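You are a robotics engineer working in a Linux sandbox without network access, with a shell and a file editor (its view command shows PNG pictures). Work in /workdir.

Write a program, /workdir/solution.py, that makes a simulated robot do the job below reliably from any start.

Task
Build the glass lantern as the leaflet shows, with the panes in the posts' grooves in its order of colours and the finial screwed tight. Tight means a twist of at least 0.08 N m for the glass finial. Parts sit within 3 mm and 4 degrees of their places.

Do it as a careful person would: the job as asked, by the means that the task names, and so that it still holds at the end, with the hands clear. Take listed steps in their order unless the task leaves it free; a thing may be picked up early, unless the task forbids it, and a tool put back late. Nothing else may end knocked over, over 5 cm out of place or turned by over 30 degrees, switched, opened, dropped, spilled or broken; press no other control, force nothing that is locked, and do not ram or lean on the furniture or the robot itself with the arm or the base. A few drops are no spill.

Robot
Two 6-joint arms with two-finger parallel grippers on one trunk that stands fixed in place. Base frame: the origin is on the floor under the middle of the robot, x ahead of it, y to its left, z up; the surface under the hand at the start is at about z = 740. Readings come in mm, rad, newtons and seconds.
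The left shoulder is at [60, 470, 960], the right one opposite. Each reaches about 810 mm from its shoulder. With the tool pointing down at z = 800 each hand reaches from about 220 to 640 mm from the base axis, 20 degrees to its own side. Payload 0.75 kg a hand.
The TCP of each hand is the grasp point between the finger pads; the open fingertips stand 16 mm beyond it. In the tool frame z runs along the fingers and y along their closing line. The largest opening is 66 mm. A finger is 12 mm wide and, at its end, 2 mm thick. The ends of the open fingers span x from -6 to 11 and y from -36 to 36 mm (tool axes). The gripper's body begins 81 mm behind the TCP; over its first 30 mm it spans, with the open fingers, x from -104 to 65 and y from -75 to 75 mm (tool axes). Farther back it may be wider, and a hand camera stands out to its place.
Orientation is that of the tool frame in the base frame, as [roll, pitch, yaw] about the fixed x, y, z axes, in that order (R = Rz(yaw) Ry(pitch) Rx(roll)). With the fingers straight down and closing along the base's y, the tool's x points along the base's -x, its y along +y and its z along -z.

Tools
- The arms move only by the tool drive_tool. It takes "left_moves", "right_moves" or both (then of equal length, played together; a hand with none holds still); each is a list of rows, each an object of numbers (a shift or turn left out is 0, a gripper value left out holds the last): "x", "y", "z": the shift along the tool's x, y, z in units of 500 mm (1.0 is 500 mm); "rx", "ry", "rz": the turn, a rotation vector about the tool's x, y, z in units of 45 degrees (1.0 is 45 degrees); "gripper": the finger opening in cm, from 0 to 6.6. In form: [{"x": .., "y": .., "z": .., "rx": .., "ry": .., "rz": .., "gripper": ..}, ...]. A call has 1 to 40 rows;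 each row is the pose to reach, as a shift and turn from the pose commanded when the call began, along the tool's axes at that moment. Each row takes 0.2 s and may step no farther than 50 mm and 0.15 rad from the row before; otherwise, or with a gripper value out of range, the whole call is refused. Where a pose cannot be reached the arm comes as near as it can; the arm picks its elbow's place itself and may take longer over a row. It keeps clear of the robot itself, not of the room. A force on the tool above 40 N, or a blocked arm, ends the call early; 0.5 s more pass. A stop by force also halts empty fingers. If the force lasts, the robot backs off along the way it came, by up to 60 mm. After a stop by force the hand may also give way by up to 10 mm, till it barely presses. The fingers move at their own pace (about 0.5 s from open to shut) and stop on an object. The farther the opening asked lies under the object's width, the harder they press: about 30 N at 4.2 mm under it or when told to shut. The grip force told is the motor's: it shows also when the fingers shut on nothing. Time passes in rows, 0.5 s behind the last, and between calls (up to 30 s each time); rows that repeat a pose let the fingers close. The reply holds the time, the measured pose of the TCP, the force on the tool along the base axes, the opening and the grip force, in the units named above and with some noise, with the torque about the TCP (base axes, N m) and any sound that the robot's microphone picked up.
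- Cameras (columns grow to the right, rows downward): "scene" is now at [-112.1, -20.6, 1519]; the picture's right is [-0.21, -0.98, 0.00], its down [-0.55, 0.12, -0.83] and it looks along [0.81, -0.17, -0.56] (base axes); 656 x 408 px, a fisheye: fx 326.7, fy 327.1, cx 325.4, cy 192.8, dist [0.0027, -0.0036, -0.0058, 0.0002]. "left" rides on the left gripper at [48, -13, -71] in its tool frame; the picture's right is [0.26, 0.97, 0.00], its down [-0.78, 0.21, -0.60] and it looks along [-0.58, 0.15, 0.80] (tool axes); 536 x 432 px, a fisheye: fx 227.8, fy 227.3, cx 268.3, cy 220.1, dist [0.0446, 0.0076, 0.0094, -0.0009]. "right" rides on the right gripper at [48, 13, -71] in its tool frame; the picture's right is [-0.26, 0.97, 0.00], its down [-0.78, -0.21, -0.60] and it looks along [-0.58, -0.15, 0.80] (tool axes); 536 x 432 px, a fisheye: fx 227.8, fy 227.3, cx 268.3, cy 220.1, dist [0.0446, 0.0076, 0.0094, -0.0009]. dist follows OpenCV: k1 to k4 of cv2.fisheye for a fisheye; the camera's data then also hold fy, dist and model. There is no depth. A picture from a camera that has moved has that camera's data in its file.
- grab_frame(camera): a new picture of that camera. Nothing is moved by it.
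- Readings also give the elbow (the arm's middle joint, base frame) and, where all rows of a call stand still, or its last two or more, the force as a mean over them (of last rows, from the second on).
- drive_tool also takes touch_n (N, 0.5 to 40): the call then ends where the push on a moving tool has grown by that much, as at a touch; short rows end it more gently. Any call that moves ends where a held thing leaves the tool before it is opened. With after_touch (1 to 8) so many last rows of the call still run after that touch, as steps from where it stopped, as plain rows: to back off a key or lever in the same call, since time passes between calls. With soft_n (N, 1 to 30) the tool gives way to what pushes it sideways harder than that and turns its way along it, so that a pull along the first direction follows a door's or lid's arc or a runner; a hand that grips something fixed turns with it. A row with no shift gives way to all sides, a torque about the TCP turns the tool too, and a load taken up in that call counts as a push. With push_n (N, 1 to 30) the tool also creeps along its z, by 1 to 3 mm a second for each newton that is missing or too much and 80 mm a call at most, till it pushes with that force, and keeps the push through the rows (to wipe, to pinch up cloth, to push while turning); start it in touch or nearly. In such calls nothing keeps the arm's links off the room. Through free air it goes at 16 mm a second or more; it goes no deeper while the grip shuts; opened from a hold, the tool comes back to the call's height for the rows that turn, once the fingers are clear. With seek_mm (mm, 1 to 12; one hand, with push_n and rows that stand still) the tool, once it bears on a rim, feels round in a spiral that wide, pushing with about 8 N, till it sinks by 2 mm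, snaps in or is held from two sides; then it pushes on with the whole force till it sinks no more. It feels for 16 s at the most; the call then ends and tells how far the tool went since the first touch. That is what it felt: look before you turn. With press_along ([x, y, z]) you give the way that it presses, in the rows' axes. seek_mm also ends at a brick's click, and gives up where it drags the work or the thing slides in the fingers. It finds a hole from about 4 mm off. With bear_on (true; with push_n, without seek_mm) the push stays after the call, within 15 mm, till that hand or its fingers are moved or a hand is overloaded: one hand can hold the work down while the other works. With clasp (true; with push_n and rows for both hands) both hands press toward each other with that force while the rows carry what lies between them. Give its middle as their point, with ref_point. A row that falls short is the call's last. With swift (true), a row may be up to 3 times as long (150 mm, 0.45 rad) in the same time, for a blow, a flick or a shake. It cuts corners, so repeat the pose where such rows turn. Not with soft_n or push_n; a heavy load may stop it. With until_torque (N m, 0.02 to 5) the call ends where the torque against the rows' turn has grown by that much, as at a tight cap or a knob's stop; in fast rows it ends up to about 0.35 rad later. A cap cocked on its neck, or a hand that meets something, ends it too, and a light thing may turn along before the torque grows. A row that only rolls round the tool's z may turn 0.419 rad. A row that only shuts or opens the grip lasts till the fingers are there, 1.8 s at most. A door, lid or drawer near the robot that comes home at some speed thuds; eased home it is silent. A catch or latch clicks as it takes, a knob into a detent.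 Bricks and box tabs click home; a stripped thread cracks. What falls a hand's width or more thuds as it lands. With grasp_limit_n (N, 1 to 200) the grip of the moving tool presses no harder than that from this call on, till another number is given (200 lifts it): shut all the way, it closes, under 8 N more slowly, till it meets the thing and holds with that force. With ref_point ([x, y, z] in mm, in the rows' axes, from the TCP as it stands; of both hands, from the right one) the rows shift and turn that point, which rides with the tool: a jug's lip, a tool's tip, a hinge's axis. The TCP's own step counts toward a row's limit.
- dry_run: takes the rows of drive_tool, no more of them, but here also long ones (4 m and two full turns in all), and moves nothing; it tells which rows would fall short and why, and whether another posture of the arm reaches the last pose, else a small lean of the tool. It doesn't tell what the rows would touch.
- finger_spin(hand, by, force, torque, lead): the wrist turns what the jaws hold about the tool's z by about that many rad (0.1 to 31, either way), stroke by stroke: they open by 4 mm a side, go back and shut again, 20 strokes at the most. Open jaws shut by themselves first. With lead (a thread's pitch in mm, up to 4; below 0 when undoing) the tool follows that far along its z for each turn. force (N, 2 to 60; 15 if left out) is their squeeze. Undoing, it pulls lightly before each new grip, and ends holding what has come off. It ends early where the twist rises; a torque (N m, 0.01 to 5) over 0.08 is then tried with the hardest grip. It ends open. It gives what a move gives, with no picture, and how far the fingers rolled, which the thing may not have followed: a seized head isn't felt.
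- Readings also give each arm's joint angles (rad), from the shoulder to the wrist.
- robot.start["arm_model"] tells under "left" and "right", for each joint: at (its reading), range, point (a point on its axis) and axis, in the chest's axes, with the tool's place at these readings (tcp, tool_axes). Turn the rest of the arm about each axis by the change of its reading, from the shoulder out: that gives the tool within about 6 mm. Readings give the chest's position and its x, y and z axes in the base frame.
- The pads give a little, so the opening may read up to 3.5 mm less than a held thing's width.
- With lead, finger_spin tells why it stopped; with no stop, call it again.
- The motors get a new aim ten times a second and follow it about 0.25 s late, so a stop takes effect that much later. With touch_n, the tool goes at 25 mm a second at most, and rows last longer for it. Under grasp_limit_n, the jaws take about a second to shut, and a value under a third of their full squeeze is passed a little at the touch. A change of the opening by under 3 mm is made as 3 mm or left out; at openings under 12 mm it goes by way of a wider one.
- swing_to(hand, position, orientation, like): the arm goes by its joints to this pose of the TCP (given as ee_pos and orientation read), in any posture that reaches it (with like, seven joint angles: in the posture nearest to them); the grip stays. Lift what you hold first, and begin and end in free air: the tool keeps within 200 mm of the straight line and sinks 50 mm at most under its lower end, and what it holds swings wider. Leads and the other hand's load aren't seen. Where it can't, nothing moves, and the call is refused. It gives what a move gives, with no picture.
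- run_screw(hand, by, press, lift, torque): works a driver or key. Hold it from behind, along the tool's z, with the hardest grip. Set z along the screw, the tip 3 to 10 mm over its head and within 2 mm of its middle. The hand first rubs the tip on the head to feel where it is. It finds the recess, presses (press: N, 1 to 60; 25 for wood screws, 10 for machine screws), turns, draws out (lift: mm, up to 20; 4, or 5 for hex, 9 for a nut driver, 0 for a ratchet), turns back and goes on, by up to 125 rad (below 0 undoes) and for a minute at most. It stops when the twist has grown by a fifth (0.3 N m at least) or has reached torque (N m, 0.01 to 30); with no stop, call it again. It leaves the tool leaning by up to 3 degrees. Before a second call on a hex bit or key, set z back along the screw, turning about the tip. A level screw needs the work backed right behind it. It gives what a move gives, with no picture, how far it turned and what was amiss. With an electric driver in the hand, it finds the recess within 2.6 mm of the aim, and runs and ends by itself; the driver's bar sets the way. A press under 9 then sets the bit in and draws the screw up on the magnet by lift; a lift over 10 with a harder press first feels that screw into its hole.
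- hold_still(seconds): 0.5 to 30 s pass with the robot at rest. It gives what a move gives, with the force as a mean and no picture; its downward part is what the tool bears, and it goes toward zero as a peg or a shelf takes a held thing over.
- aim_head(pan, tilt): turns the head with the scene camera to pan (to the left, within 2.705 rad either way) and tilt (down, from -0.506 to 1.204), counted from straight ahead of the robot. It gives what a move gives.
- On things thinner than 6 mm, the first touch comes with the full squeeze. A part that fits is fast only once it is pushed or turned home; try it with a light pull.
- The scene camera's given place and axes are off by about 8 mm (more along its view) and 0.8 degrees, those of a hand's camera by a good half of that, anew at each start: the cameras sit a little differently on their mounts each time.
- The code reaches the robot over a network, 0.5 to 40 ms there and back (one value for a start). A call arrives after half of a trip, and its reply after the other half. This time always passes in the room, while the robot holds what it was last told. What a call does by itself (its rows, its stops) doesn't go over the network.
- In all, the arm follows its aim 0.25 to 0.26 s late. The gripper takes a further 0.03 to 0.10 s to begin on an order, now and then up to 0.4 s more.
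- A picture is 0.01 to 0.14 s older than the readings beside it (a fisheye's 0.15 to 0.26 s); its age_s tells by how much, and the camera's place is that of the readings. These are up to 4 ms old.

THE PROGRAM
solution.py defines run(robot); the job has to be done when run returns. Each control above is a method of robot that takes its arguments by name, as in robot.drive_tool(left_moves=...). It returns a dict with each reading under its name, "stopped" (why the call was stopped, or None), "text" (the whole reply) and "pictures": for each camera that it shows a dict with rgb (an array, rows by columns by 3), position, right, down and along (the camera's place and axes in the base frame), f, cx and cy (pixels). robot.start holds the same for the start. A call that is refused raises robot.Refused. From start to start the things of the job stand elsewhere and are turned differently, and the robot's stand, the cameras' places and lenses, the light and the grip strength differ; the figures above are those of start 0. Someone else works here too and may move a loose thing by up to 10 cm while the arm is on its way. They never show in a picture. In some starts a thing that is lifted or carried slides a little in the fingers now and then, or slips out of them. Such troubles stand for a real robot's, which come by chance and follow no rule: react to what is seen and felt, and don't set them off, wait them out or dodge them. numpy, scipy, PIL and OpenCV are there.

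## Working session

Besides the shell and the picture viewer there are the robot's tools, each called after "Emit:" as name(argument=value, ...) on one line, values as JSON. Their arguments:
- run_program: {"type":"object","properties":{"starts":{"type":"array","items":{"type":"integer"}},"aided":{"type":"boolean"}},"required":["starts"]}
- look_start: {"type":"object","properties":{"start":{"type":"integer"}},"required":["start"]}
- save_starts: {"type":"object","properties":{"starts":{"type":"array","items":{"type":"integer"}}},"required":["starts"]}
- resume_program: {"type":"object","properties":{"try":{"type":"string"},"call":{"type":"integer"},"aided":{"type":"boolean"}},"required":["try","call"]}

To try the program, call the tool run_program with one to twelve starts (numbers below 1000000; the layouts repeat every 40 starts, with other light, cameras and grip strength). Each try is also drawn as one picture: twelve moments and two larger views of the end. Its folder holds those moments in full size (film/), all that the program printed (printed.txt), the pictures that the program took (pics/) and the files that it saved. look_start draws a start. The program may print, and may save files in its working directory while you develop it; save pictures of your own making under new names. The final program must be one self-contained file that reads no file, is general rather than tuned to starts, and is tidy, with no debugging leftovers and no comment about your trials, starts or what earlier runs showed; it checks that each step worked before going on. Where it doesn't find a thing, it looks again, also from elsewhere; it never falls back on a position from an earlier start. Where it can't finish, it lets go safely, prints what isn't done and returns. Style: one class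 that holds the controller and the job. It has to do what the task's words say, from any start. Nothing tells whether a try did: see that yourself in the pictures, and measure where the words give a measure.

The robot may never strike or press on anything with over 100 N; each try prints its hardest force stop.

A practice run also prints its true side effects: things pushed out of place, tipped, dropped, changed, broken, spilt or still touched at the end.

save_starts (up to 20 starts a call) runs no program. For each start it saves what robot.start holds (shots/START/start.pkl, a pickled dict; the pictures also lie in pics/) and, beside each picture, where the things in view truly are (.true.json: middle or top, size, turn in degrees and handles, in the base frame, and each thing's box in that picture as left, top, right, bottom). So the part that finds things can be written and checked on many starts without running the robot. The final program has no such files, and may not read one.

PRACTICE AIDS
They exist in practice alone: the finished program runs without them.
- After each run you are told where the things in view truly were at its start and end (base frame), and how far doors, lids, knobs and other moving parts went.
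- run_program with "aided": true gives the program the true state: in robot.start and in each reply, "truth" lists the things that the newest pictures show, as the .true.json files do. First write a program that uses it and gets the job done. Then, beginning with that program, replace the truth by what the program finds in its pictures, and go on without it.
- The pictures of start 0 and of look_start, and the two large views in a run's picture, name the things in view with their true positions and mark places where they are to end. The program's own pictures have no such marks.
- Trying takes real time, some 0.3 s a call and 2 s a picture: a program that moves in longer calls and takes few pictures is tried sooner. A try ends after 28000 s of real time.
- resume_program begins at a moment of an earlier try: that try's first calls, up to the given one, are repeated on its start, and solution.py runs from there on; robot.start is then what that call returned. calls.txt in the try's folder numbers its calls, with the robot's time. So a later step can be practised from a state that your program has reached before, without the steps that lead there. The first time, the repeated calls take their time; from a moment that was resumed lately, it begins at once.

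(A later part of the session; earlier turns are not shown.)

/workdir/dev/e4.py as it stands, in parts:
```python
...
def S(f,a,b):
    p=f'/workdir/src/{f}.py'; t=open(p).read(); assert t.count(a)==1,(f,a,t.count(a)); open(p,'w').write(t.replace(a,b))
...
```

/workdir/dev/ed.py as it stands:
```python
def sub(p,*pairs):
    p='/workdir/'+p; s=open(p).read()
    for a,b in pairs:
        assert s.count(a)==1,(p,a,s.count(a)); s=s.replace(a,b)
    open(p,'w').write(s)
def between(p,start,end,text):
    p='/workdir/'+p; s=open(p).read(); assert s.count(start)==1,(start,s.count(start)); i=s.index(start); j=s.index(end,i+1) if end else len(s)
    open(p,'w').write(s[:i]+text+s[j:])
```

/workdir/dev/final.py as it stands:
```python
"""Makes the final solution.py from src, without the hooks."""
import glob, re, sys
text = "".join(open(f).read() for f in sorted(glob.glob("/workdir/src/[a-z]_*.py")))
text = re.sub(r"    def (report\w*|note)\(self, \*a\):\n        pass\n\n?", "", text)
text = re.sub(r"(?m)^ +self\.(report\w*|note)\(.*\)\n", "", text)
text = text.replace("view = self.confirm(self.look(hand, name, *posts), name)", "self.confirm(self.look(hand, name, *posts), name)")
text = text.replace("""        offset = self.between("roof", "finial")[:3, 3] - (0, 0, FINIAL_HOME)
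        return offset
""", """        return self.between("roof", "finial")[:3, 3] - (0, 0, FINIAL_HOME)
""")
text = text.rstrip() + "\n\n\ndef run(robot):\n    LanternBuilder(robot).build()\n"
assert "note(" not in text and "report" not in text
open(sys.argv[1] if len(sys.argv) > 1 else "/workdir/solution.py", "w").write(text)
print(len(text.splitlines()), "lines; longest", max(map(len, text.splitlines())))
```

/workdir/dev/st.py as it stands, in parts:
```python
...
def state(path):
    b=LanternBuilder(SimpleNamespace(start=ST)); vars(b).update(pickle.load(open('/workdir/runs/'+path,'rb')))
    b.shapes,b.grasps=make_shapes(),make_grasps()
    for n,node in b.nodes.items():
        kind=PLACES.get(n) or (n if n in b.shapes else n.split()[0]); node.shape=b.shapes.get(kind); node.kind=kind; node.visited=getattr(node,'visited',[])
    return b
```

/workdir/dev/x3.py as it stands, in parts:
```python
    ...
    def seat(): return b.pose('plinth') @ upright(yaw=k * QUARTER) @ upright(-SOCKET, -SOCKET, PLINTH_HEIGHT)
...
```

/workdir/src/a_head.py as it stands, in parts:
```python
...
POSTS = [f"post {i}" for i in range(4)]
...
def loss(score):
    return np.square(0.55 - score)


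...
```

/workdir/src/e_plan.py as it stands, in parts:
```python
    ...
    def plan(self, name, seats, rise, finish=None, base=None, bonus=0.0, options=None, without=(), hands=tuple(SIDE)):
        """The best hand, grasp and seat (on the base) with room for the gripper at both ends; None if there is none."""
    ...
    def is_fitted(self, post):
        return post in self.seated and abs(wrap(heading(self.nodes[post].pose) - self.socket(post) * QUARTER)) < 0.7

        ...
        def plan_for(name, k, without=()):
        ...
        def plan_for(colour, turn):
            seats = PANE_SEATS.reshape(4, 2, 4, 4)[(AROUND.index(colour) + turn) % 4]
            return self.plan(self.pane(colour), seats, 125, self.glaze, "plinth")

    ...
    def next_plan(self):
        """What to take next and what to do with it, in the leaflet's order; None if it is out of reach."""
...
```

```bash
cd /workdir; cat src/e_plan*; cat src/h_job*
```

```text
    # ------------------------------------------------------------------ planning

    def reach(self, hand, tools, rise=0.0):
        """How far within the joints' ranges each tool pose is, also if raised.  Half a unit is plenty."""
        back = inv(self.pose(f"{hand} shoulder"))
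        q = np.array([inverse(hand, back @ upright(z=z) @ tools) for z in {0.0, rise}]) - self.nodes[f"{hand} arm"].offset
        return (np.minimum(q - JOINT_LOW, JOINT_HIGH - q) * (3, 4, 0.82, 3, 1.5, 3)).min((0, -1))

    def ease(self, hand, tools, rise=0.0):
        """The reach of tool poses that are poised and clear of the robot's body; -1 for the others."""
        clear = ((tools[..., 0, :] @ BULK.T > BODY_FRONT) | (tools[..., 2, :] @ BULK.T > BODY_TOP)).all(-1)
        return np.where(is_poised(tools) & clear, np.minimum(self.reach(hand, tools, rise), 0.55), -1)

    def options(self, name):
        """The grasps that suit a part as it lies.  For a fallen one the hand should lean little, now and once it stands."""
        kind = self.nodes[name].kind
        if not self.is_fallen(name):
            return self.grasps[kind]
        every = self.grasps[f"fallen {kind}"]
        poses = every.poses[is_poised(self.pose(name) @ every.poses)]
        cost = np.square((self.pose(name) @ poses)[:, 2, :2]) @ (0.4, 2)
        cost += 0.3 * np.square(np.minimum(poses[:, 2, 2], 0) + 1)
        return SimpleNamespace(poses=poses, cost=cost, width=every.width, opening=every.opening)

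    def rate_grasps(self, hand, name, seats, rise, options=None):
        """How good each grasp is for taking a part from where it is to each of the seats; -1 if out of reach."""
        options = options or self.options(name)
        return worth(np.minimum(self.ease(hand, self.pose(name) @ options.poses, 35),
                                self.ease(hand, seats[..., None, :, :] @ options.poses, rise)), options)

    def plan(self, name, seats, rise, finish=None, base=None, bonus=0.0, options=None, without=(), hands=tuple(SIDE)):
        """The best hand, grasp and seat (on the base) with room for the gripper at both ends; None if there is none."""
        options, places = options or self.options(name), self.pose(base) @ seats
        if not len(seats) * len(options.poses):
            return None
        scores = np.array([self.rate_grasps(hand, name, places, rise, options) for hand in hands])
        if name in POSTS and base:
            tips = tipped(FITS["post"])[:, None]
            scores = np.minimum(scores, [self.rate_grasps(hand, name, places @ tips, 0, options).max(0) for hand in hands])
        turns = Rotation.from_matrix(places[:, :3, :3] @ self.pose(name)[:3, :3].T).magnitude()
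        merit = np.where(scores > -1, scores + (bonus - 0.01 * turns)[:, None], -np.inf)
        cloud = self.room("left", [*without, *([] if self.is_fallen(name) else self.family(name))]).cloud

        def has_room(hand, tool):
            return self.clearance(hand, self.angles(hand, tool), cloud, gripper_solids(hand, options.opening)) > 4

        for _ in range(400):
            i, j, k = np.unravel_index(merit.argmax(), merit.shape)
            hand, grasp = hands[i], options.poses[k]
            if merit[i, j, k] == -np.inf:
                break
            if not has_room(hand, self.pose(name) @ grasp):
                merit[i, :, k] = -np.inf
            elif has_room(hand, places[j] @ grasp):
                return SimpleNamespace(name=name, hand=hand, grasp=grasp, options=options, base=base, seat=seats[j],
                                       finish=finish, score=scores[i, j, k], merit=merit[i, j, k])
            merit[i, j, k] = -np.inf
        return None

    def gap(self, name, places, other, poses):
        """How far apart two parts would be in these poses, taken as boxes."""
        def beyond(m, own, far):
            return (np.abs(m[..., :3, 3]) - own.half - np.abs(m[..., :3, :3]) @ far.half).max(-1)

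        own, far = self.nodes[name].shape, self.nodes[other].shape
        m = inv(places @ own.middle) @ poses @ far.middle
        return np.maximum(beyond(m, own, far), beyond(inv(m), far, own))

    def gaps(self, name, places, others):
        return np.min([self.gap(name, places, n, self.pose(n)) for n in others], 0)

    def on_table(self, name, places):
        model = self.nodes[name].shape
        corners = carry(places @ model.middle, grid(*np.outer(model.half, (-1, 1))))
        return (corners[..., 0] > np.polyval(self.front, corners[..., 1])).all(1)

    def rate_sites(self):
        """Places for the plinth, the present one first, and what speaks against each for posts and finial."""
        x, y, yaw = grid(np.arange(290, 420, 12), np.arange(-120, 80, 12), np.arange(9) * QUARTER / 9).T
        sites = upright(x, y, TABLE, yaw)
        free = self.on_table("plinth", sites) & (self.gaps("plinth", sites, ["post stand"]) > 18)
        sites = np.r_[[self.pose("plinth")], sites[free]]
        posts = [loss(self.rate_grasps("left", name, sites[:, None] @ POST_SEATS, 35).max(-1)) for name in POSTS]
        total = 0.5 * np.min([sum(posts[i][:, k] for i, k in enumerate(order)) for order in permutations(range(4))], 0)
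        screwing = {hand: loss(self.ease(hand, sites @ upright(z=205) @ leaning(0), 30)) for hand in SIDE}
        total += 3 * np.minimum(*screwing.values()) + 0.4 * screwing["left" if self.pose("finial")[1, 3] > 0 else "right"]
        total[1:] += 0.06 * 3 ** self.moves["plinth"]
        total[1:] += 0.08 * sum(self.gaps("plinth", sites[1:], [n]) < 15 for n in LOOSE if self.nodes[n].parent is None)
        return sites, total

    def rate_stand_places(self):
        """Places for the pane stand, the present one first, and what speaks against each for the parts behind it.

        It is moved mainly along its length, so that a push on its end can take it back."""
        stand, home = self.pose("pane stand"), self.pose("stand's home")

        def hindrance(name):
            plan = self.plan(name, self.pose(name)[None], 35, without=PANES if name == "finial" else ())
            return 2 * min(plan.score + 0.1 if plan else -0.9, 0) ** 2

        behind = [n for n in SMALL if self.nodes[n].parent is None and self.pose(n)[0, 3] > home[0, 3]
                  and self.gaps("pane stand", stand, [n]) < 120 and hindrance(n) > 0.02]
        towards = np.sign((inv(home) @ (SHOULDER[0], -SHOULDER[1], TABLE, 1))[:2])
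        length, across, turn = grid((0, 60, 100, 140, 180), (-33, -17, 0, 17, 33), (-0.28, 0, 0.28)).T
        places = home @ upright(yaw=turn) @ upright(length * towards[0], across * towards[1])
        free = self.on_table("pane stand", places) & (self.gaps("pane stand", places, ["post stand"]) > 15)
        places = np.r_[[stand], places[free]]
        total = np.linalg.norm((places - stand)[:, :2, ::3] * (0.3, 0.0004), axis=1).sum(1)
        total[1:] += 0.08 * 3 ** self.moves["pane stand"]
        for i, place in enumerate(places):
            with self.imagine("pane stand", place):
                total[i] += sum(map(hindrance, behind))
        return places, total

    def choose_layout(self):
        """Where the pane stand and the plinth should be for the arms to reach all that they need."""
        (sites, by_site), (places, by_place), options = self.rate_sites(), self.rate_stand_places(), self.grasps["pane"]
        slots = np.array([self.nodes[self.pane(colour)].pose for colour in AROUND])
        tools = sites[:, None, None] @ PANE_SEATS[:, None] @ options.poses
        fitting = self.ease("right", tools, 125).reshape(len(sites), 4, 2, -1)
        site_free = self.gaps("plinth", sites, ["pane stand"]) > 12
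        totals = by_place[:, None] + by_site
        for total, place in zip(totals, places):
            taking = self.ease("right", place @ slots[:, None] @ options.poses, 35)
            panes = [loss(worth(np.minimum(ease, fitting), options).max((2, 3))) for ease in taking]
            total += np.min([sum(panes[i][:, (i + k) % 4] for i in range(4)) for k in range(4)], 0)
            back = place @ upright((inv(place) @ self.pose("stand's home"))[0, 3])
            gaps = np.minimum(*(self.gap("plinth", sites, "pane stand", m) for m in (place, back)))
            place_free = self.gaps("pane stand", place, ["plinth"]) > 8
            total += 0.002 * np.maximum(50 - gaps, 0) + 99 * ~(site_free | place_free)
            total += 99 * (gaps < np.where(np.arange(len(sites)), 18, 8))
        i, k = np.unravel_index(totals.argmin(), totals.shape)
        return places[i], sites[k]

    def plan_lay_out(self):
        """The next move that sets the table up for building, if any."""
        stand = self.pose("pane stand")
        if not self.moves["pane stand"]:
            self.nodes["stand's home"].pose = stand
        goal, site = self.nodes["stand's goal"].pose, self.nodes["site"].pose = self.choose_layout()
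        pull, move = not np.allclose(goal, stand), not np.allclose(site, self.pose("plinth"))
        plans = []
        for name in LOOSE:
            if self.nodes[name].parent is None and (
                    self.gaps("plinth", site, [name]) < (45 if name == "finial" else 15 if move else 0)
                    or pull and self.gaps("pane stand", goal, [name]) < 25):
                plans.append(self.plan_aside(name))
        if move and self.gaps("plinth", site, ["pane stand"]) > 12:
            plans.append(self.plan("plinth", site @ QUARTERS, 30, self.set_down))
        if pull and self.gaps("pane stand", goal, ["plinth"]) > 8:
            slots = [self.nodes[n].pose for n in PANES]
            edges = np.array([m @ upright(yaw=np.pi * ((m[0, 3] > 0) == (m[0, 0] > 0))) for m in slots])
            plans.append(self.plan("pane stand", goal[None], 35, self.drag, options=held_at(self.grasps["pulling"], edges)))
        finial = None if move or pull else self.plan_loose("finial")
        if finial and finial.finish == self.set_down and finial.score > 0.25:
            plans.append(finial)
        return next(filter(None, plans), None)

    def plan_return(self):
        """A push that takes the pane stand back to where it stood, if it is far from there."""
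        way = untwist(self.between("pane stand", "stand's home"))
        if not 0 < self.moves["pane stand"] < 6 or np.hypot(*way[:2]) < 42 or abs(way[0]) < 15:
            return None
        end = upright(yaw=np.pi * (way[0] < 0)) @ upright(-108)
        place = self.pose("pane stand") @ upright(way[0], np.clip(way[1], *np.multiply((-0.12, 0.12), abs(way[0]))))
        return self.plan("pane stand", place[None], 35, self.drag, options=held_at(self.grasps["pushing"], end[None]))

    def free_places(self, name, tilt, step, headings):
        """New places on the table for a part with this tilt, and a bonus for the room round each."""
        node = self.nodes[name]
        turns = np.arange(headings) * 2 * np.pi / headings
        x, y, yaw = grid(np.arange(280, 510, step), np.arange(-400, 401, step), turns).T
        places = upright(x, y, 0, yaw) @ resting(node.shape, 0, tilt)
        gaps = np.minimum(self.gaps(name, places, [*self.parts([name]), *PLACES]), self.gaps(name, places, ["site"]) - 45)
        new = np.all([np.linalg.norm((places - m)[:, :2, 3], axis=1) > 30 for m in (self.pose(name), *node.visited)], 0)
        free = self.on_table(name, upright(-15) @ places) & (gaps > 20) & new
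        return places[free], 0.003 * np.minimum(gaps[free], 50)

    def plan_relay(self, name, places, bonus, onward):
        """Sets a part down at the best of these places from where there is an onward plan."""
        for _ in range(60):
            if not (plan := self.plan(name, places, 30, self.set_down, bonus=bonus)):
                break
            with self.imagine(name, plan.seat):
                if onward():
                    return plan
            others = np.abs(places - plan.seat)[:, :, 2:].max((1, 2)) > 1e-6
            places, bonus = places[others], bonus[others]
        return None

    def plan_aside(self, name, least=-9.0):
        """Takes a loose part to a new, free place from where a hand can go on with it, with at least this score."""
        (places, bonus), taking = self.free_places(name, 0, 25, 4), self.grasps[name]
        fitting, use, users = self.grasps["screwing"] if name == "finial" else taking, -1, []
        for hand in SIDE:
            there = self.ease(hand, self.pose("site") @ SEATS[name][:, None] @ fitting.poses, 30).max(0)
            direct = worth(np.minimum(self.ease(hand, places[:, None] @ fitting.poses, 35), there), fitting)
            relayed = worth(np.minimum(self.ease(hand, places[:, None] @ taking.poses, 35), there.max()), taking)
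            use = np.maximum(use, np.maximum(direct.max(1), relayed.max(1) - 0.4))
            users += [hand] * bool(there.max() > 0.03)
        good = (use > least) & bool(users)
        plan = self.plan_relay(name, places[good], (use + bonus)[good],
                               lambda: self.plan(name, self.pose(name)[None], 35, hands=users))
        return plan or self.plan_lay(name, places[good])

    def plan_lay(self, name, goals, options=None):
        """Lays a fallen part on its side, turned so that a hand can stand it up at one of the goals from there."""
        if not (self.is_fallen(name) and len(goals)):
            return None
        model, (places, bonus) = self.nodes[name].shape, self.free_places(name, QUARTER, 40, 12)
        with self.imagine(name, resting(model, 0, QUARTER)):
            raising = options or self.options(name)
        use = [np.minimum(self.ease(hand, places[:, None] @ raising.poses, 35),
                          self.ease(hand, goals[:, None] @ raising.poses, 35).max(0)) for hand in SIDE]
        bonus += worth(np.max(use, 0), raising).max(1)
        x, y, z = self.pose(name)[2, :3]
        rolls = self.random.integers(12, size=len(places)) if z < -0.85 else np.rint(np.arctan2(y, -x) * 6 / np.pi)
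        places = places @ upright(yaw=rolls * np.pi / 6)
        return self.plan_relay(name, places, bonus, lambda: self.plan(name, goals, 35, options=options))

    def plan_loose(self, name):
        """Fits the tea light, the roof or the finial, by way of a better place if need be."""
        finish, options = (self.start_thread, self.grasps["screwing"]) if name == "finial" else (self.insert, None)
        plan = self.plan(name, SEATS[name], 30, finish, "plinth", options=options)
        score = plan.score if plan else -1
        return (self.plan_aside(name, score + 0.12) if score < 0.2 else None) or plan

    def socket(self, post):
        return np.linalg.norm(POST_SEATS[:, :2, 3] - self.nodes[post].pose[:2, 3], axis=1).argmin()

    def is_fitted(self, post):
        return post in self.seated and abs(wrap(heading(self.nodes[post].pose) - self.socket(post) * QUARTER)) < 0.7

    def plan_post(self):
        """The post to move next: the hardest one of the best pairing of posts and sockets.

        A post may first be set in the wrong way round or in a nearer socket, to be taken anew.
        One that bars the others changes its socket."""
        taken = {self.socket(n): n for n in POSTS if n in self.seated}
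        waiting = tuple(n for n in POSTS if n not in self.seated)

        def free_seats(*but):
            return (np.delete(POST_SEATS, [*taken, *but], 0)[:, None] @ QUARTERS).reshape(-1, 4, 4)

        for name in waiting:
            if self.nodes[name].parent != "post stand":
                options = self.grasps["raising" if self.is_fallen(name) else "post"]
                return (self.plan(name, free_seats(), 35, self.insert, "plinth", options=options)
                        or self.plan_lay(name, self.pose("plinth") @ free_seats(), options))

        def relay(name, k, without):
            if first := self.plan(name, free_seats(k), 35, self.insert, "plinth", -0.33, without=without):
                with self.imagine(name, self.between("post stand", "plinth") @ first.seat):
                    if second := self.plan(name, POST_SEATS[k][None], 35, base="plinth", bonus=-0.33):
                        first.merit = min(first.merit, second.merit)
                        return first
            return None

        @cache
        def plan_for(name, k, without=()):
            seats, bonus = POST_SEATS[k] @ QUARTERS, np.array([0, -0.33, -0.45, -0.33])
            if taken.get(k) == name:
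                bonus[np.einsum("kij,ij->k", seats, self.nodes[name].pose).argmax()] = -np.inf
            plans = [self.plan(name, seats, 35, self.insert, "plinth", bonus, without=without)]
            if name in waiting and k not in taken and not (plans[0] and plans[0].merit > 0.15):
                plans.append(relay(name, k, without))
            return max(filter(None, plans), key=lambda plan: plan.merit, default=None)

        def cost(name, k):
            if taken.get(k) == name and self.is_fitted(name):
                return 0
            plan = plan_for(name, k, waiting)
            return 0.01 + loss(plan.merit) + 0.15 * self.is_fitted(name) + 0.2 * self.moves[name, k] if plan else 9

        for order in sorted(permutations(range(4)), key=lambda order: sum(map(cost, POSTS, order))):
            pairs = [(n, k) for n, k in zip(POSTS, order) if taken.get(k, n) == n and cost(n, k)]
            for pair in sorted(pairs, key=lambda pair: (pair[1] in taken, -cost(*pair))):
                if plan := plan_for(*pair):
                    return plan
        return None

    def pane(self, colour):
        return next(name for name in PANES if self.nodes[name].colour == colour)

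    def plan_pane(self):
        """The next pane in the leaflet's order.  The first one's side is chosen to suit them all."""
        def plan_for(colour, turn):
            seats = PANE_SEATS.reshape(4, 2, 4, 4)[(AROUND.index(colour) + turn) % 4]
            return self.plan(self.pane(colour), seats, 125, self.glaze, "plinth")

        def total(turn):
            return sum(loss(plan.score) if plan else 9 for plan in (plan_for(c, turn) for c in AROUND))

        if not self.seated & set(PANES):
            self.turn = min(range(4), key=total)
        return plan_for(next(c for c in FITTING if self.pane(c) not in self.seated), self.turn)

    def next_plan(self):
        """What to take next and what to do with it, in the leaflet's order; None if it is out of reach."""
        if all(self.nodes[n].parent == "post stand" for n in POSTS) and (plan := self.plan_lay_out()):
            return plan
        self.nodes["site"].pose = self.pose("plinth")
        if "tea light" not in self.seated:
            return self.plan_loose("tea light")
        if not all(map(self.is_fitted, POSTS)):
            return self.plan_post()
        if not self.seated >= set(PANES):
            return self.plan_pane()
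        if self.nodes["finial"].parent == "roof":
            return self.plan("finial", self.pose("finial")[None], 30, self.tighten, options=self.grasps["screwing"])
        finial = self.plan_loose("finial")
        if finial and finial.finish == self.set_down:
            return finial
        return self.plan_loose("roof") if "roof" not in self.seated else self.plan_return() or finial

    # ------------------------------------------------------------------ the job

    def clear_hands(self):
        """Takes both arms aside, with what they still hold."""
        plan = self.held
        if plan and self.grip(plan.hand, 0) < plan.options.width - 3:
            self.held, self.doubtful[plan.name] = None, (self.pose(plan.name)[:2, 3], [])
            self.note("DROP", plan.name, self.pose(plan.name)[:3, 3])
            self.reset(plan.name, *self.nodes[plan.name].origin, (2, 2, 0.5, 0.02, 0.02, 0.03))
        for hand in SIDE:
            if not self.is_parked(hand):
                if not (self.held and self.held.hand == hand):
                    self.grip(hand, min(self.opening[hand] + 20, OPEN))
                self.rise_clear(hand)
                self.park(hand)

    def recover(self, anew=False):
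        """Finds out where things are after a setback.  To begin anew, the part in the hand is then put back."""
        self.clear_hands()
        self.review()
        if anew and self.held:
            name = self.held.name
            self.put_back()
            self.doubtful[name] = self.pose(name)[:2, 3], []
            self.recover()

    def step(self):
        """Takes the next part and does with it what is planned."""
        plan = self.held or self.next_plan()
        if plan is None:
            raise Setback("the next part is out of reach")
        self.note("PLAN", plan.name, plan.finish.__name__, plan.hand, plan.score, np.arccos(np.clip(-plan.grasp[2, 2], -1, 1)), plan.seat[:3, 3])
        if not self.held:
            self.take_hold(plan)
        plan.finish(plan)

    def persist(self, action):
        """Does something, and tries again after setbacks.  Tells whether it got done."""
        for attempt in range(6):
            try:
                if attempt:
                    self.recover(anew=attempt > 1)
                action()
                return True
            except (Setback, self.robot.Refused, np.linalg.LinAlgError) as trouble:
                self.note("SETBACK", trouble)
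                print(f"Setback: {trouble}")
        return False

    def build(self):
        self.enter_parts()
        going = self.persist(self.unfold) and self.persist(self.survey)
        for _ in range(40):
            if going and "finial" not in self.seated:
                going = self.persist(self.step)
        self.persist(self.put_back)
        self.persist(self.clear_hands)
        missing = [n for n in ("tea light", *POSTS, *PANES, "roof", "finial") if n not in self.seated]
        print("Not done: " + ", ".join(missing) if missing else "The lantern is built.")
```

```bash
cd /workdir; cat runs/049_start519/dbg.txt | grep -E "PLAN|SETBACK" | cut -c1-160; ls runs/049_start519 | head -50; cat dev/p3.py; cat dev/p8.py; grep -n "def loss" -A6 src/a_head.py; grep -n "def worth" -A6 src/a_head.py; grep -n "moves\[" src/*.py
```

```text
[13 26s] NOTE PLAN plinth set_down right 0.55 0.15 [362. -48. 740.] F [-1.1 -0.1 -0.3]
[30 55s] NOTE PLAN pane stand drag right 0.55 0.45 [ 546.4 -279.   740.1] F [-0.6  0.1 -0.7]
[41 75s] NOTE PLAN tea light insert right 0.55 0.15 [ 0.  0. 24.] F [-1.   0.7 -1. ]
[63 108s] NOTE PLAN post 2 insert left 0.31 0.6 [-43. -43.  10.] F [-0.7 -0.1 -1.6]
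[88 156s] NOTE PLAN post 2 insert right 0.55 0.15 [ 43. -43.  10.] F [ 0.6 -0.2 -1.5]
[111 201s] NOTE PLAN post 0 insert left 0.48 0.45 [43. 43. 10.] F [-0.8  0.9 -0.7]
[148 271s] NOTE PLAN post 1 insert left 0.51 0.45 [-43.  43.  10.] F [ 0.  -0.2 -2.5]
[172 309s] NOTE PLAN post 1 insert right 0.55 0.15 [-43. -43.  10.] F [ 0.5 -0.1 -1.9]
[195 354s] NOTE PLAN post 2 insert right 0.55 0.15 [-43.  43.  10.] F [ 0.1 -0.5 -2.1]
[216 398s] NOTE PLAN post 1 insert right 0.55 0.15 [ 43. -43.  10.] F [ 0.1  0.5 -1.2]
[238 434s] NOTE PLAN post 0 insert right 0.53 0.3 [-43. -43.  10.] F [ 0.1 -0.2 -1.4]
[260 473s] NOTE PLAN post 1 insert right 0.54 0.3 [43. 43. 10.] F [-0.1  0.  -0.6]
[282 512s] NOTE PLAN post 0 insert right 0.55 0.15 [ 43. -43.  10.] F [ 0.1 -0.7 -2. ]
[304 550s] NOTE PLAN post 3 insert left 0.11 0.9 [-43. -43.  10.] F [-0.1 -1.1 -0.2]
[307 560s] NOTE SETBACK the grooves of post 3 face another way F [-2.4  0.9  1.2]
[313 568s] NOTE PLAN post 2 insert right 0.55 0.15 [-43. -43.  10.] F
[335 608s] NOTE PLAN post 3 insert left 0.15 0.9 [-43.  43.  10.] F [ 0.8  0.4 -0.7]
calls.txt
dbg.txt
film
film.png
log.pkl
pics
printed.txt
solution.py
state111.pkl
state13.pkl
state148.pkl
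state172.pkl
state195.pkl
state216.pkl
state238.pkl
state260.pkl
state282.pkl
state30.pkl
state304.pkl
state313.pkl
state335.pkl
state41.pkl
state63.pkl
state88.pkl
from mock import *
import os
NOISE=int(os.environ.get('NOISE',0))
def sim(k):
    b=mock(k); o=f'{k:2d} '; t0=time.time(); rs=np.random.default_rng(k+100*NOISE)
    if NOISE:
        b.front=(b.front[0],b.front[1]+rs.normal()*8)
        for h in SIDE: b.nodes[h+' shoulder'].pose=frame(rs.normal(size=3)*4); b.nodes[h+' arm'].offset=rs.normal(size=6)*(.02,.015,.015,.05,.03,.03)
        if NOISE>10:
            for n in ('plinth',*LOOSE):
                if rs.random()<.4:
                    for _ in range(50):
                        a=rs.random()*6.3; m=upright(*(rs.uniform(40,100)*np.array([np.cos(a),np.sin(a)])))@b.pose(n)
                        if b.gaps(n,m,b.parts([n]))>15 and b.on_table(n,m[None])[0] and m[0,3]<680: b.nodes[n].pose=m; break
    home=b.pose('pane stand')
    for i in range(30):
        p=b.next_plan()
        if p is None: o+='NONE!!'+str({n:b.pose(n)[:2,3].round() for n in LOOSE+('pane stand','post stand')}); break
        f=p.finish.__name__; n=p.name
        tag={'set_down':n[:3]+'>','drag':'DRAG'}.get(f,n[0].upper()+' ' if n in LOOSE else 'p' if n in POSTS else '')
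        o+=f'{tag}{p.hand[0]}{tilt(p)*10:.0f}:{p.score*100:.0f}'
        if f=='drag': o+='(%.0f,%.0f)'%tuple((p.seat-b.pose(n))[:2,3])
        if n=='plinth': o+='(%.0f,%.0f)'%tuple(p.seat[:2,3])
        o+=' '
        if f in('set_down','drag'):
            b.nodes[n].visited.append(p.seat); b.moves[n]+=1; b.nodes[n].pose=p.seat@upright(*rs.normal(size=2)*1.5,0,rs.normal()*.01)
            g=b.gaps(n,b.pose(n),[m for m in b.parts(b.family(n))])
            if g<6: o+=f'GAP{g:.0f}!! '
        else:
            b.nodes[n].parent,b.nodes[n].pose='plinth',p.seat; b.seated.add(n)
            if n in POSTS: b.moves[n,b.socket(n)]+=1
        if n=='finial' and f!='set_down': break
    else: o+='LOOP!!'
    d=np.linalg.norm((b.pose('pane stand')-home)[:2,3])
    return o+(f' home{d:.0f}' if d else '')+('!!' if d>46 else '')+f' n{i+1} {time.time()-t0:.0f}s'
if __name__=='__main__':
    from multiprocessing import Pool
    with Pool(2) as P:
        for o in P.imap(sim,map(int,sys.argv[1:]) if sys.argv[1:] else range(40)): print(o)
import re,sys
for l in open(sys.argv[1]):
    ps=re.findall(r' p([lr]\d+:-?\d+)',l)
    if not ps or min(int(p.split(':')[1]) for p in ps)<20 or len(ps)>4 or '!!' in l: print(l[:2],' '.join(ps), l[3:] if '!!' in l else '',l.split()[-1])
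314:def loss(score):
315-    return np.square(0.55 - score)
316-
317-
318-def held_at(options, places):
319-    """The same grasps about each of several places in a part."""
320-    return SimpleNamespace(poses=(places[:, None] @ options.poses).reshape(-1, 4, 4),
309:def worth(ease, options):
310-    """How good grasps are that leave the joints this much ease; -1 if out of reach."""
311-    return np.where(ease > 0.03, np.minimum(ease, 3 * ease - 0.3) - options.cost, -1)
312-
313-
314-def loss(score):
315-    return np.square(0.55 - score)
src/e_plan.py:87:        total[1:] += 0.06 * 3 ** self.moves["plinth"]
src/e_plan.py:109:        total[1:] += 0.08 * 3 ** self.moves["pane stand"]
src/e_plan.py:138:        if not self.moves["pane stand"]:
src/e_plan.py:162:        if not 0 < self.moves["pane stand"] < 6 or np.hypot(*way[:2]) < 42 or abs(way[0]) < 15:
src/e_plan.py:273:            return 0.01 + loss(plan.merit) + 0.15 * self.is_fitted(name) + 0.2 * self.moves[name, k] if plan else 9
src/g_handle.py:99:        self.moves[name] += 1
src/g_handle.py:129:        if not self.moves[name]:
src/g_handle.py:131:        self.moves[name] += 1
src/g_handle.py:267:            self.moves[name, self.socket(name)] += 1
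```

```bash
cd /workdir; cat dev/mock.py; cat dev/st.py | head -40; cat dev/dbg.py | head -80; ls dev/p*.py; head -30 dev/p7.py
```

```text
import sys,glob,json,pickle,time
src=''.join(open(f).read() for f in sorted(glob.glob('/workdir/src/[a-z]_*.py'))); exec(compile(src,'src','exec'))
np.set_printoptions(precision=2,suppress=True,linewidth=200)
L=json.load(open('/workdir/dev/layouts.json'))
ST=pickle.load(open('/workdir/shots/0/start.pkl','rb'))
def mock(k):
    b=LanternBuilder(SimpleNamespace(start=ST)); b.enter_parts(); T=[]; b.front=json.load(open('/workdir/dev/fronts.json'))[str(k)]
    for t in L[str(k)]:
        if not any(u['name']==t['name'] and np.linalg.norm(np.subtract(u['centre'],t['centre']))<8 for u in T): T.append(t)
    P=lambda t: upright(*t['centre'][:2],t['foot_top_z'][0],np.radians(t['yaw'])); f=lambda s:[t for t in T if s in t['name']]
    for n,s in (('plinth','plinth'),('roof','roof'),('tea light','light'),('finial','finial')): b.nodes[n].pose=P(f(s)[0]) if f(s) else upright(620,-100,740)
    ps=sorted(f('corner post'),key=lambda t:t['centre'][1]); c=np.array([t['centre'] for t in ps]); d=c[-1]-c[0]
    b.nodes['post stand'].pose=upright(*c.mean(0)[:2],740,np.arctan2(d[1],d[0]))
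    for n,t in zip(POSTS,ps): b.nodes[n].pose=inv(b.pose('post stand'))@P(t)
    ps=f('lantern pane'); b.nodes['pane stand'].pose=upright(*np.mean([t['centre'] for t in ps],0)[:2],740,np.radians(ps[0]['yaw']))
    for n,t in zip(PANES,ps): b.nodes[n].pose=inv(b.pose('pane stand'))@P(t); b.nodes[n].colour=t['name'].split()[0]
    for n in b.nodes.values(): n.found=n.shape is not None
    for n in PLACES: b.nodes[n].found=False
    return b
def tilt(p): return np.arccos(np.clip(-p.grasp[2,2],-1,1))
from mock import *
def state(path):
    b=LanternBuilder(SimpleNamespace(start=ST)); vars(b).update(pickle.load(open('/workdir/runs/'+path,'rb')))
    b.shapes,b.grasps=make_shapes(),make_grasps()
    for n,node in b.nodes.items():
        kind=PLACES.get(n) or (n if n in b.shapes else n.split()[0]); node.shape=b.shapes.get(kind); node.kind=kind; node.visited=getattr(node,'visited',[])
    return b


import pickle, time, traceback
np.set_printoptions(precision=1, suppress=True, linewidth=200)
class Spy:
    def __init__(s, robot, b):
        s._r, s._b, s.start, s.Refused = robot, b, robot.start, robot.Refused
    def __getattr__(s, n):
        def call(**kw):
            r = getattr(s._r, n)(**kw); b = s._b; b.calls += 1
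            if 'truth' in r and r['truth']: b.truth = r['truth']
            if n == 'grab_frame': b.rgb = r['pictures'][kw['camera']]['rgb']; b.data = r['pictures'][kw['camera']]
            elif r.get('stopped') or any(k in kw for k in ('push_n','touch_n','lead','until_torque')) or any(w in r['text'] for w in ('short','ound','slid')):
                t = r['text']; b.say('REPLY', n, {k: v for k, v in kw.items() if 'moves' not in k}, r.get('stopped'), '|', ' '.join(l for l in t.split('\n') if not l.startswith(('clock','left_','right_','chest','head')))[:500])
            return r
        return call
class Dbg(LanternBuilder):
    def __init__(s, robot):
        s.calls = 0; s.f = open('dbg.txt', 'w'); s.n = 0; s.truth = []; s.notes = []
        super().__init__(Spy(robot, s))
    def say(s, *a): print(f'[{s.calls} {s.reading["clock"]:.0f}s]', *a, file=s.f, flush=True)
    def report(s, v, n, m, ft, seen):
        s.notes.append(f"{n} {len(m.points)} q{ft.quality:.2f} c{ft.colour:.2f} s{ft.surprise:.0f}{'' if seen else ' NO'}")
    def report_search(s, n, g, sc): s.say('search', n, *[f'({m[0,3]:.0f},{m[1,3]:.0f},{m[2,3]:.0f}) {l:.2f}' for m, l in zip(g, sc)])
    def report_votes(s, v): s.say('votes', v.round().astype(int).tolist())
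    def note(s, *a): s.say('NOTE', *[np.r_[x[:3], np.degrees(x[3:])] if isinstance(x, np.ndarray) and x.shape == (6,) else round(x, 2) if isinstance(x, float) else x for x in a], 'F', *[s.force(h) for h in SIDE if np.linalg.norm((s.tool(h) - s.parking(h))[:3, 3]) > 80])
    def picture(s, camera):
        v = super().picture(camera); v.data = s.data; s.n += 1; v.n = s.n
        v.before = pickle.dumps(dict(nodes={k: SimpleNamespace(**{**vars(n), 'shape': None}) for k, n in s.nodes.items()}, cov=s.cov, joints=s.joints, opening=s.opening))
        return v
    def look(s, camera, *w, **k):
        v = super().look(camera, *w, **k); s.show(v); return v
    def show(s, v):
        s.say('look', v.n, v.camera, ', '.join(s.notes)); s.notes = []
        pts = [project(v, carry(P, s.marks(v, [n], P).points)) for n in s.parts() for P in [s.between(v.camera, n)]]
        pickle.dump(dict(data=v.data, camera=v.camera, before=v.before, pts=np.concatenate(pts), truth=s.truth, poses={n: s.pose(n) for n in s.nodes}), open(f'v{v.n:03d}.pkl', 'wb'))
    def send(s, hand, commands, *a, **k):
        try: return super().send(hand, commands, *a, **k)
        finally: s.log.append((s.calls, hand, commands[-1], s.joints[hand], s.reading[hand + '_ft_force'], s.reading[hand + '_wrist_torque'], s.opening[hand]))
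    def rel(s, base, name):
        d = untwist(s.between(base, name)); return np.r_[d[:3], np.degrees(d[3:])]
    def tr(s, key):
        return [(t['centre'], t['yaw'], t['tilt']) for t in s.truth if key in t['name']]
    def force(s, h): return np.array(s.reading[h + '_ft_force'])
    def dump(s):
        pickle.dump({k: {a: SimpleNamespace(**{**vars(n), 'shape': None}) for a, n in v.items()} if k == 'nodes' else v for k, v in vars(s).items() if k not in ('robot', 'f', 'rgb', 'data', 'log', 'reading', 'dock', 'thread', 'next_plan', 'doubtful', 'shapes', 'grasps')}, open(f'state{s.calls}.pkl', 'wb')); s.say('DUMP', s.calls)
    def step(s):
        if not s.held: s.dump()
        super().step()
    def load(s, path):
        vars(s).update(pickle.load(open('/workdir/runs/' + path, 'rb')))
        s.shapes, s.grasps = make_shapes(), make_grasps()
        for n, node in s.nodes.items():
            kind = PLACES.get(n) or (n if n in s.shapes else n.split()[0])
            node.kind = kind if kind in s.shapes else None; node.shape = s.shapes.get(kind); node.visited = getattr(node, 'visited', [])
def run(robot):
    b = Dbg(robot); b.log = []
    try: job(b)
    except Exception: b.say(traceback.format_exc()); print(traceback.format_exc()[-120:])
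    pickle.dump(b.log, open('log.pkl', 'wb'))
dev/p1.py
dev/p2.py
dev/p3.py
dev/p4.py
dev/p5.py
dev/p6.py
dev/p7.py
dev/p8.py
dev/plot.py
from mock import *
for k in map(int,sys.argv[1:]):
    b=mock(k)
    def prof(fr,ev,arg):
        if ev=='return' and fr.f_code.co_name=='choose_site':
            L=fr.f_locals; S=L['sites']; seen=set(); n=0
            for i in np.argsort(L['total']):
                key=tuple(S[i,:2,3])
                if key in seen: continue
                seen.add(key); n+=1
                print(k,S[i,:2,3],round(np.degrees(heading(S[i]))%90),'tot',L['total'][i].round(2),'gap',L['gaps'][i].round(),'posts/socket',np.array(L['posts'])[:,i].min(0),'panes',np.array(L['panes'])[:,i].min(1),np.array(L['panes'])[:,i].min(0),np.array([v[i] for v in L['screwing'].values()]))
                if n>=4: break
    sys.setprofile(prof); b.next_plan(); sys.setprofile(None)
```

```bash
cd /workdir/dev; cat > p9.py <<'EOF'
from st import *
for c in sys.argv[2:]:
    b=state(f'{sys.argv[1]}/state{c}.pkl')
    def prof(fr,ev,arg):
        if ev=='return' and fr.f_code.co_name=='plan_post':
            sys.setprofile(None)
            L=fr.f_locals
            print('state',c,'taken',L['taken'],'waiting',L['waiting'])
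            if 'cost' in L:
                for n in POSTS:
                    print(' ',n,'cost',np.array([L['cost'](n,k) for k in range(4)]),'merit w/o',np.array([(L['plan_for'](n,k,L['waiting']) or SimpleNamespace(merit=-9)).merit for k in range(4)]),'merit',np.array([(L['plan_for'](n,k) or SimpleNamespace(merit=-9)).merit for k in range(4)]))
                print('  order',L['order'])
    sys.setprofile(prof); p=b.next_plan(); sys.setprofile(None)
    print('  ->',p.name,p.hand,p.seat[:3,3],p.score)
EOF
python p9.py 049_start519 63 88 111 148 172 195 216 238 260 282 304 313
```

```text
state 63 taken {} waiting ('post 0', 'post 1', 'post 2', 'post 3')
  post 0 cost [0.04 0.14 0.02 0.01] merit w/o [0.39 0.19 0.46 0.54] merit [0.39 0.19 0.46 0.54]
  post 1 cost [0.04 0.16 0.04 0.01] merit w/o [0.39 0.17 0.37 0.5 ] merit [0.39 0.17 0.37 0.5 ]
  post 2 cost [0.05 0.22 0.28 0.28] merit w/o [0.36 0.09 0.03 0.03] merit [ 0.31 -0.02 -0.02 -0.02]
  post 3 cost [0.21 0.22 0.62 0.62] merit w/o [ 0.1   0.09 -0.23 -0.23] merit [-9 -9 -9 -9]
  order (2, 3, 0, 1)
  -> post 2 left [-43. -43.  10.] 0.31105728687250406
state 88 taken {np.int64(0): 'post 2'} waiting ('post 0', 'post 1', 'post 3')
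  post 0 cost [0.04 0.14 0.02 0.01] merit w/o [0.39 0.19 0.47 0.54] merit [0.39 0.19 0.47 0.54]
  post 1 cost [0.04 0.15 0.04 0.01] merit w/o [0.39 0.17 0.38 0.5 ] merit [0.39 0.17 0.38 0.5 ]
  post 2 cost [0.   0.16 0.17 0.16] merit w/o [0.2  0.53 0.46 0.53] merit [0.2  0.53 0.46 0.53]
  post 3 cost [0.21 0.61 0.61 0.61] merit w/o [ 0.11 -0.22 -0.22 -0.22] merit [-9 -9 -9 -9]
  order (2, 3, 1, 0)
  -> post 2 right [ 43. -43.  10.] 0.5485000000000001
state 111 taken {np.int64(1): 'post 2'} waiting ('post 0', 'post 1', 'post 3')
  post 0 cost [0.04 0.44 0.02 0.01] merit w/o [ 0.38 -0.11  0.46  0.54] merit [ 0.38 -0.11  0.46  0.54]
  post 1 cost [0.04 0.44 0.04 0.01] merit w/o [ 0.38 -0.11  0.38  0.5 ] merit [ 0.38 -0.11  0.38  0.5 ]
  post 2 cost [0.36 0.   0.16 0.16] merit w/o [0.53 0.2  0.53 0.52] merit [0.53 0.2  0.53 0.52]
  post 3 cost [0.21 0.22 0.61 0.61] merit w/o [ 0.1   0.09 -0.23 -0.23] merit [-9 -9 -9 -9]
  order (2, 3, 1, 0)
  -> post 0 left [43. 43. 10.] 0.48469381159560676
state 148 taken {np.int64(2): 'post 0', np.int64(1): 'post 2'} waiting ('post 1', 'post 3')
  post 0 cost [0.17 0.16 0.   0.17] merit w/o [0.47 0.53 0.14 0.47] merit [0.47 0.53 0.14 0.47]
  post 1 cost [0.04 0.64 0.04 0.01] merit w/o [ 0.38 -0.24  0.38  0.5 ] merit [ 0.38 -0.24  0.38  0.5 ]
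  post 2 cost [0.36 0.   0.16 0.16] merit w/o [0.53 0.2  0.53 0.52] merit [0.53 0.2  0.53 0.52]
  post 3 cost [0.2  0.23 0.61 0.6 ] merit w/o [ 0.11  0.08 -0.23 -0.22] merit [-9 -9 -9 -9]
  order (2, 3, 1, 0)
  -> post 1 left [-43.  43.  10.] 0.5102149462208685
state 172 taken {np.int64(2): 'post 0', np.int64(3): 'post 1', np.int64(1): 'post 2'} waiting ('post 3',)
  post 0 cost [0.17 0.16 0.   0.17] merit w/o [0.45 0.53 0.13 0.46] merit [0.45 0.53 0.13 0.46]
  post 1 cost [0.16 0.16 0.17 0.  ] merit w/o [0.53 0.52 0.46 0.2 ] merit [0.53 0.52 0.46 0.2 ]
  post 2 cost [0.36 0.   0.16 0.16] merit w/o [0.53 0.2  0.53 0.52] merit [0.53 0.2  0.53 0.52]
  post 3 cost [0.61 0.22 0.81 0.61] merit w/o [-0.23  0.09 -0.34 -0.22] merit [-0.23  0.09 -0.34 -0.22]
  order (2, 0, 3, 1)
  -> post 1 right [-43. -43.  10.] 0.5485000000000001
state 195 taken {np.int64(2): 'post 0', np.int64(0): 'post 1', np.int64(1): 'post 2'} waiting ('post 3',)
  post 0 cost [0.16 0.16 0.   0.17] merit w/o [0.48 0.53 0.14 0.47] merit [0.48 0.53 0.14 0.47]
  post 1 cost [0.   0.16 0.16 0.36] merit w/o [0.2  0.53 0.48 0.53] merit [0.2  0.53 0.48 0.53]
  post 2 cost [0.36 0.   0.16 0.16] merit w/o [0.53 0.2  0.53 0.52] merit [0.53 0.2  0.53 0.52]
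  post 3 cost [0.21 9.   0.61 0.61] merit w/o [ 0.11 -9.   -0.23 -0.22] merit [ 0.11 -9.   -0.23 -0.22]
  order (2, 1, 3, 0)
  -> post 2 right [-43.  43.  10.] 0.5485000000000001
state 216 taken {np.int64(2): 'post 0', np.int64(0): 'post 1', np.int64(3): 'post 2'} waiting ('post 3',)
  post 0 cost [0.16 0.16 0.   0.17] merit w/o [0.49 0.53 0.15 0.48] merit [0.49 0.53 0.15 0.48]
  post 1 cost [0.   0.16 0.16 0.36] merit w/o [0.2  0.53 0.49 0.53] merit [0.2  0.53 0.49 0.53]
  post 2 cost [0.36 0.36 0.17 0.  ] merit w/o [0.53 0.52 0.48 0.2 ] merit [0.53 0.52 0.48 0.2 ]
  post 3 cost [0.61 9.   0.81 0.61] merit w/o [-0.23 -9.   -0.34 -0.22] merit [-0.23 -9.   -0.34 -0.22]
  order (2, 1, 3, 0)
  -> post 1 right [ 43. -43.  10.] 0.5485000000000001
state 238 taken {np.int64(2): 'post 0', np.int64(1): 'post 1', np.int64(3): 'post 2'} waiting ('post 3',)
  post 0 cost [0.16 0.16 0.   0.16] merit w/o [0.5  0.53 0.15 0.48] merit [0.5  0.53 0.15 0.48]
  post 1 cost [0.36 0.   0.16 0.36] merit w/o [0.53 0.2  0.53 0.52] merit [0.53 0.2  0.53 0.52]
  post 2 cost [0.36 0.36 0.16 0.  ] merit w/o [0.53 0.52 0.48 0.2 ] merit [0.53 0.52 0.48 0.2 ]
  post 3 cost [0.61 0.26 0.81 0.61] merit w/o [-0.23  0.05 -0.34 -0.22] merit [-0.23  0.05 -0.34 -0.22]
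  order (0, 2, 3, 1)
  -> post 0 right [-43. -43.  10.] 0.5285839151982692
state 260 taken {np.int64(0): 'post 0', np.int64(1): 'post 1', np.int64(3): 'post 2'} waiting ('post 3',)
  post 0 cost [0.   0.16 0.36 0.16] merit w/o [0.2  0.53 0.49 0.53] merit [0.2  0.53 0.49 0.53]
  post 1 cost [0.36 0.   0.16 0.36] merit w/o [0.53 0.2  0.53 0.52] merit [0.53 0.2  0.53 0.52]
  post 2 cost [0.36 0.36 0.16 0.  ] merit w/o [0.53 0.52 0.49 0.2 ] merit [0.53 0.52 0.49 0.2 ]
  post 3 cost [0.61 0.61 0.81 0.61] merit w/o [-0.23 -0.22 -0.34 -0.22] merit [-0.23 -0.22 -0.34 -0.22]
  order (0, 2, 3, 1)
  -> post 1 right [43. 43. 10.] 0.544
state 282 taken {np.int64(0): 'post 0', np.int64(2): 'post 1', np.int64(3): 'post 2'} waiting ('post 3',)
  post 0 cost [0.   0.16 0.37 0.16] merit w/o [0.2  0.53 0.48 0.53] merit [0.2  0.53 0.48 0.53]
  post 1 cost [0.37 0.36 0.   0.36] merit w/o [0.48 0.53 0.16 0.49] merit [0.48 0.53 0.16 0.49]
  post 2 cost [0.36 0.36 0.16 0.  ] merit w/o [0.53 0.52 0.49 0.2 ] merit [0.53 0.52 0.49 0.2 ]
  post 3 cost [0.61 9.   0.81 0.61] merit w/o [-0.23 -9.   -0.34 -0.22] merit [-0.23 -9.   -0.34 -0.22]
  order (1, 2, 3, 0)
  -> post 0 right [ 43. -43.  10.] 0.5485000000000001
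state 304 taken {np.int64(1): 'post 0', np.int64(2): 'post 1', np.int64(3): 'post 2'} waiting ('post 3',)
  post 0 cost [0.36 0.   0.36 0.16] merit w/o [0.53 0.2  0.53 0.52] merit [0.53 0.2  0.53 0.52]
  post 1 cost [0.36 0.36 0.   0.36] merit w/o [0.48 0.53 0.17 0.5 ] merit [0.48 0.53 0.17 0.5 ]
  post 2 cost [0.36 0.36 0.16 0.  ] merit w/o [0.53 0.52 0.5  0.2 ] merit [0.53 0.52 0.5  0.2 ]
  post 3 cost [0.61 0.27 0.81 0.61] merit w/o [-0.23  0.04 -0.34 -0.22] merit [-0.23  0.04 -0.34 -0.22]
  order (1, 2, 3, 0)
  -> post 3 left [-43. -43.  10.] 0.11359714479805588
state 313 taken {np.int64(1): 'post 0', np.int64(2): 'post 1', np.int64(3): 'post 2'} waiting ('post 3',)
  post 0 cost [0.36 0.   0.36 0.16] merit w/o [0.53 0.2  0.53 0.52] merit [0.53 0.2  0.53 0.52]
  post 1 cost [0.36 0.36 0.   0.36] merit w/o [0.48 0.53 0.17 0.5 ] merit [0.48 0.53 0.17 0.5 ]
  post 2 cost [0.36 0.36 0.16 0.  ] merit w/o [0.53 0.52 0.5  0.2 ] merit [0.53 0.52 0.5  0.2 ]
  post 3 cost [0.56 0.93 0.18 0.18] merit w/o [-0.19 -0.41  0.14  0.14] merit [-0.19 -0.41  0.14  0.14]
  order (1, 2, 0, 3)
  -> post 2 right [-43. -43.  10.] 0.5485000000000001
```

```bash
cd /workdir/dev; cat e4.py | head -20; cp -r ../src ../tmp/src_049; cat > e14.py <<'EOF'
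from e4 import *
S(E,"""                        first.merit = min(first.merit, second.merit)
""","""                        first.score, first.merit = min(first.score, second.score), min(first.merit, second.merit)
""")
S(E,"""            plan = plan_for(name, k, waiting)
            return 0.01 + loss(plan.merit) + 0.15 * self.is_fitted(name) + 0.2 * self.moves[name, k] if plan else 9
""","""            if not (plan := plan_for(name, k, waiting)):
                return 9
            detours = 0.4 * (plan.score - plan.merit) + 0.2 * (self.is_fitted(name) + self.moves[name, k])
            return 0.01 + loss(plan.score) + detours
""")
S(H,"for _ in range(40):","for _ in range(50):")
EOF
python e14.py; python p9.py 049_start519 63 88 111 148 172 313 | grep -E "state|->|order"
(time python p3.py > ../tmp/p3_0.txt) 2>&1 | grep real; python p8.py ../tmp/p3_0.txt
```

```text
from ed import *
A,B,C,D,E,F,G,H='a_head b_state c_vision d_move e_plan f_find g_handle h_job'.split()
def S(f,a,b):
    p=f'/workdir/src/{f}.py'; t=open(p).read(); assert t.count(a)==1,(f,a,t.count(a)); open(p,'w').write(t.replace(a,b))
def BT(f,a,z,b):
    p=f'/workdir/src/{f}.py'; t=open(p).read(); assert t.count(a)==1,(f,a); i=t.index(a); j=t.index(z,i+1) if z else len(t); open(p,'w').write(t[:i]+b+t[j:])
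if __name__=='__main__':
  S(A,'''# The leaflet: colours''','''# How a part may come to rest after a fall: the height of what it is on, and its tilt.
RESTS = {"finial": ((0, 1.15), (0, np.pi)), "tea light": ((PLINTH_HEIGHT, 0), (0, QUARTER)), "roof": ((135, 0),),
         "post": ((8, 0), (8, 0.4), (0, 1.3), (0, QUARTER), (0, 1.8)), "pane": ((6, 0), (PLINTH_HEIGHT, 0))}
# The leaflet: colours''')
  S(A,'"flame": ((-0.35','"amber": ((-0.35')
  S(A,'"flame": grid(','"amber": grid(')
  S(A,'''                           half=np.abs(cloud[:, :2]).max(0))
''','''                           half=np.ptp(cloud, axis=0) / 2, middle=upright(z=cloud[:, 2].max() / 2))


def resting(model, floor, tilt):
    """A part's pose with this tilt, over a point of the table, with its lowest point this high."""
    tilted = frame(turn=(0, tilt, 0)) @ inv(model.middle)
state 63 taken {} waiting ('post 0', 'post 1', 'post 2', 'post 3')
  order (2, 3, 0, 1)
  -> post 2 left [-43. -43.  10.] 0.31105728687250406
state 88 taken {np.int64(0): 'post 2'} waiting ('post 0', 'post 1', 'post 3')
  order (2, 3, 0, 1)
  -> post 0 left [43. 43. 10.] 0.4879075383647681
state 111 taken {np.int64(1): 'post 2'} waiting ('post 0', 'post 1', 'post 3')
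  order (2, 3, 1, 0)
  -> post 0 left [43. 43. 10.] 0.48469381159560676
state 148 taken {np.int64(2): 'post 0', np.int64(1): 'post 2'} waiting ('post 1', 'post 3')
  order (2, 3, 1, 0)
  -> post 1 left [-43.  43.  10.] 0.5102149462208685
state 172 taken {np.int64(2): 'post 0', np.int64(3): 'post 1', np.int64(1): 'post 2'} waiting ('post 3',)
  order (2, 3, 1, 0)
  -> post 3 left [-43. -43.  10.] 0.11359426245369542
state 313 taken {np.int64(1): 'post 0', np.int64(2): 'post 1', np.int64(3): 'post 2'} waiting ('post 3',)
  order (1, 2, 3, 0)
  -> post 3 left [-43. -43.  10.] 0.14802512930169337
real	1m51.101s
18 l3:53 l5:50 l5:14 r5:51 l5:43  2s
33 l3:53 l7:15 l8:37 l5:51  3s
39 l5:49 l9:8 l6:29 r2:55 l7:39  5s
```

```bash
cd /workdir/dev; for n in 1 11; do NOISE=$n python p3.py > ../tmp/p3_$n.txt; echo NOISE $n; python p8.py ../tmp/p3_$n.txt; done; cd ..; python dev/final.py; cp solution.py tmp/final_050.py; python -m pyflakes solution.py 2>&1 | head
```

```text
NOISE 1
18 l3:54 l5:19 l5:39 r2:39 l5:51  2s
33 l7:19 l7:39 l5:51 l3:54  4s
39 l6:25 l6:45 l9:4 r2:55 l3:54  5s
NOISE 11
16 l3:52 l5:51 r2:55 l5:51 r3:54 l5:51 r2:55  9s
18 l3:54 l5:27 l5:43 r2:55 l3:54  2s
23  pli>r2:55(338,-36) NONE!!{'roof': array([403., 131.]), 'tea light': array([655.,   5.]), 'finial': array([ 433., -276.]), 'pane stand': array([ 567., -286.]), 'post stand': array([566., 156.])} n2 2s
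 2s
39 l5:47 l9:6 l6:27 r2:55 l7:40  4s
1915 lines; longest 126
python3.13: No module named pyflakes
```

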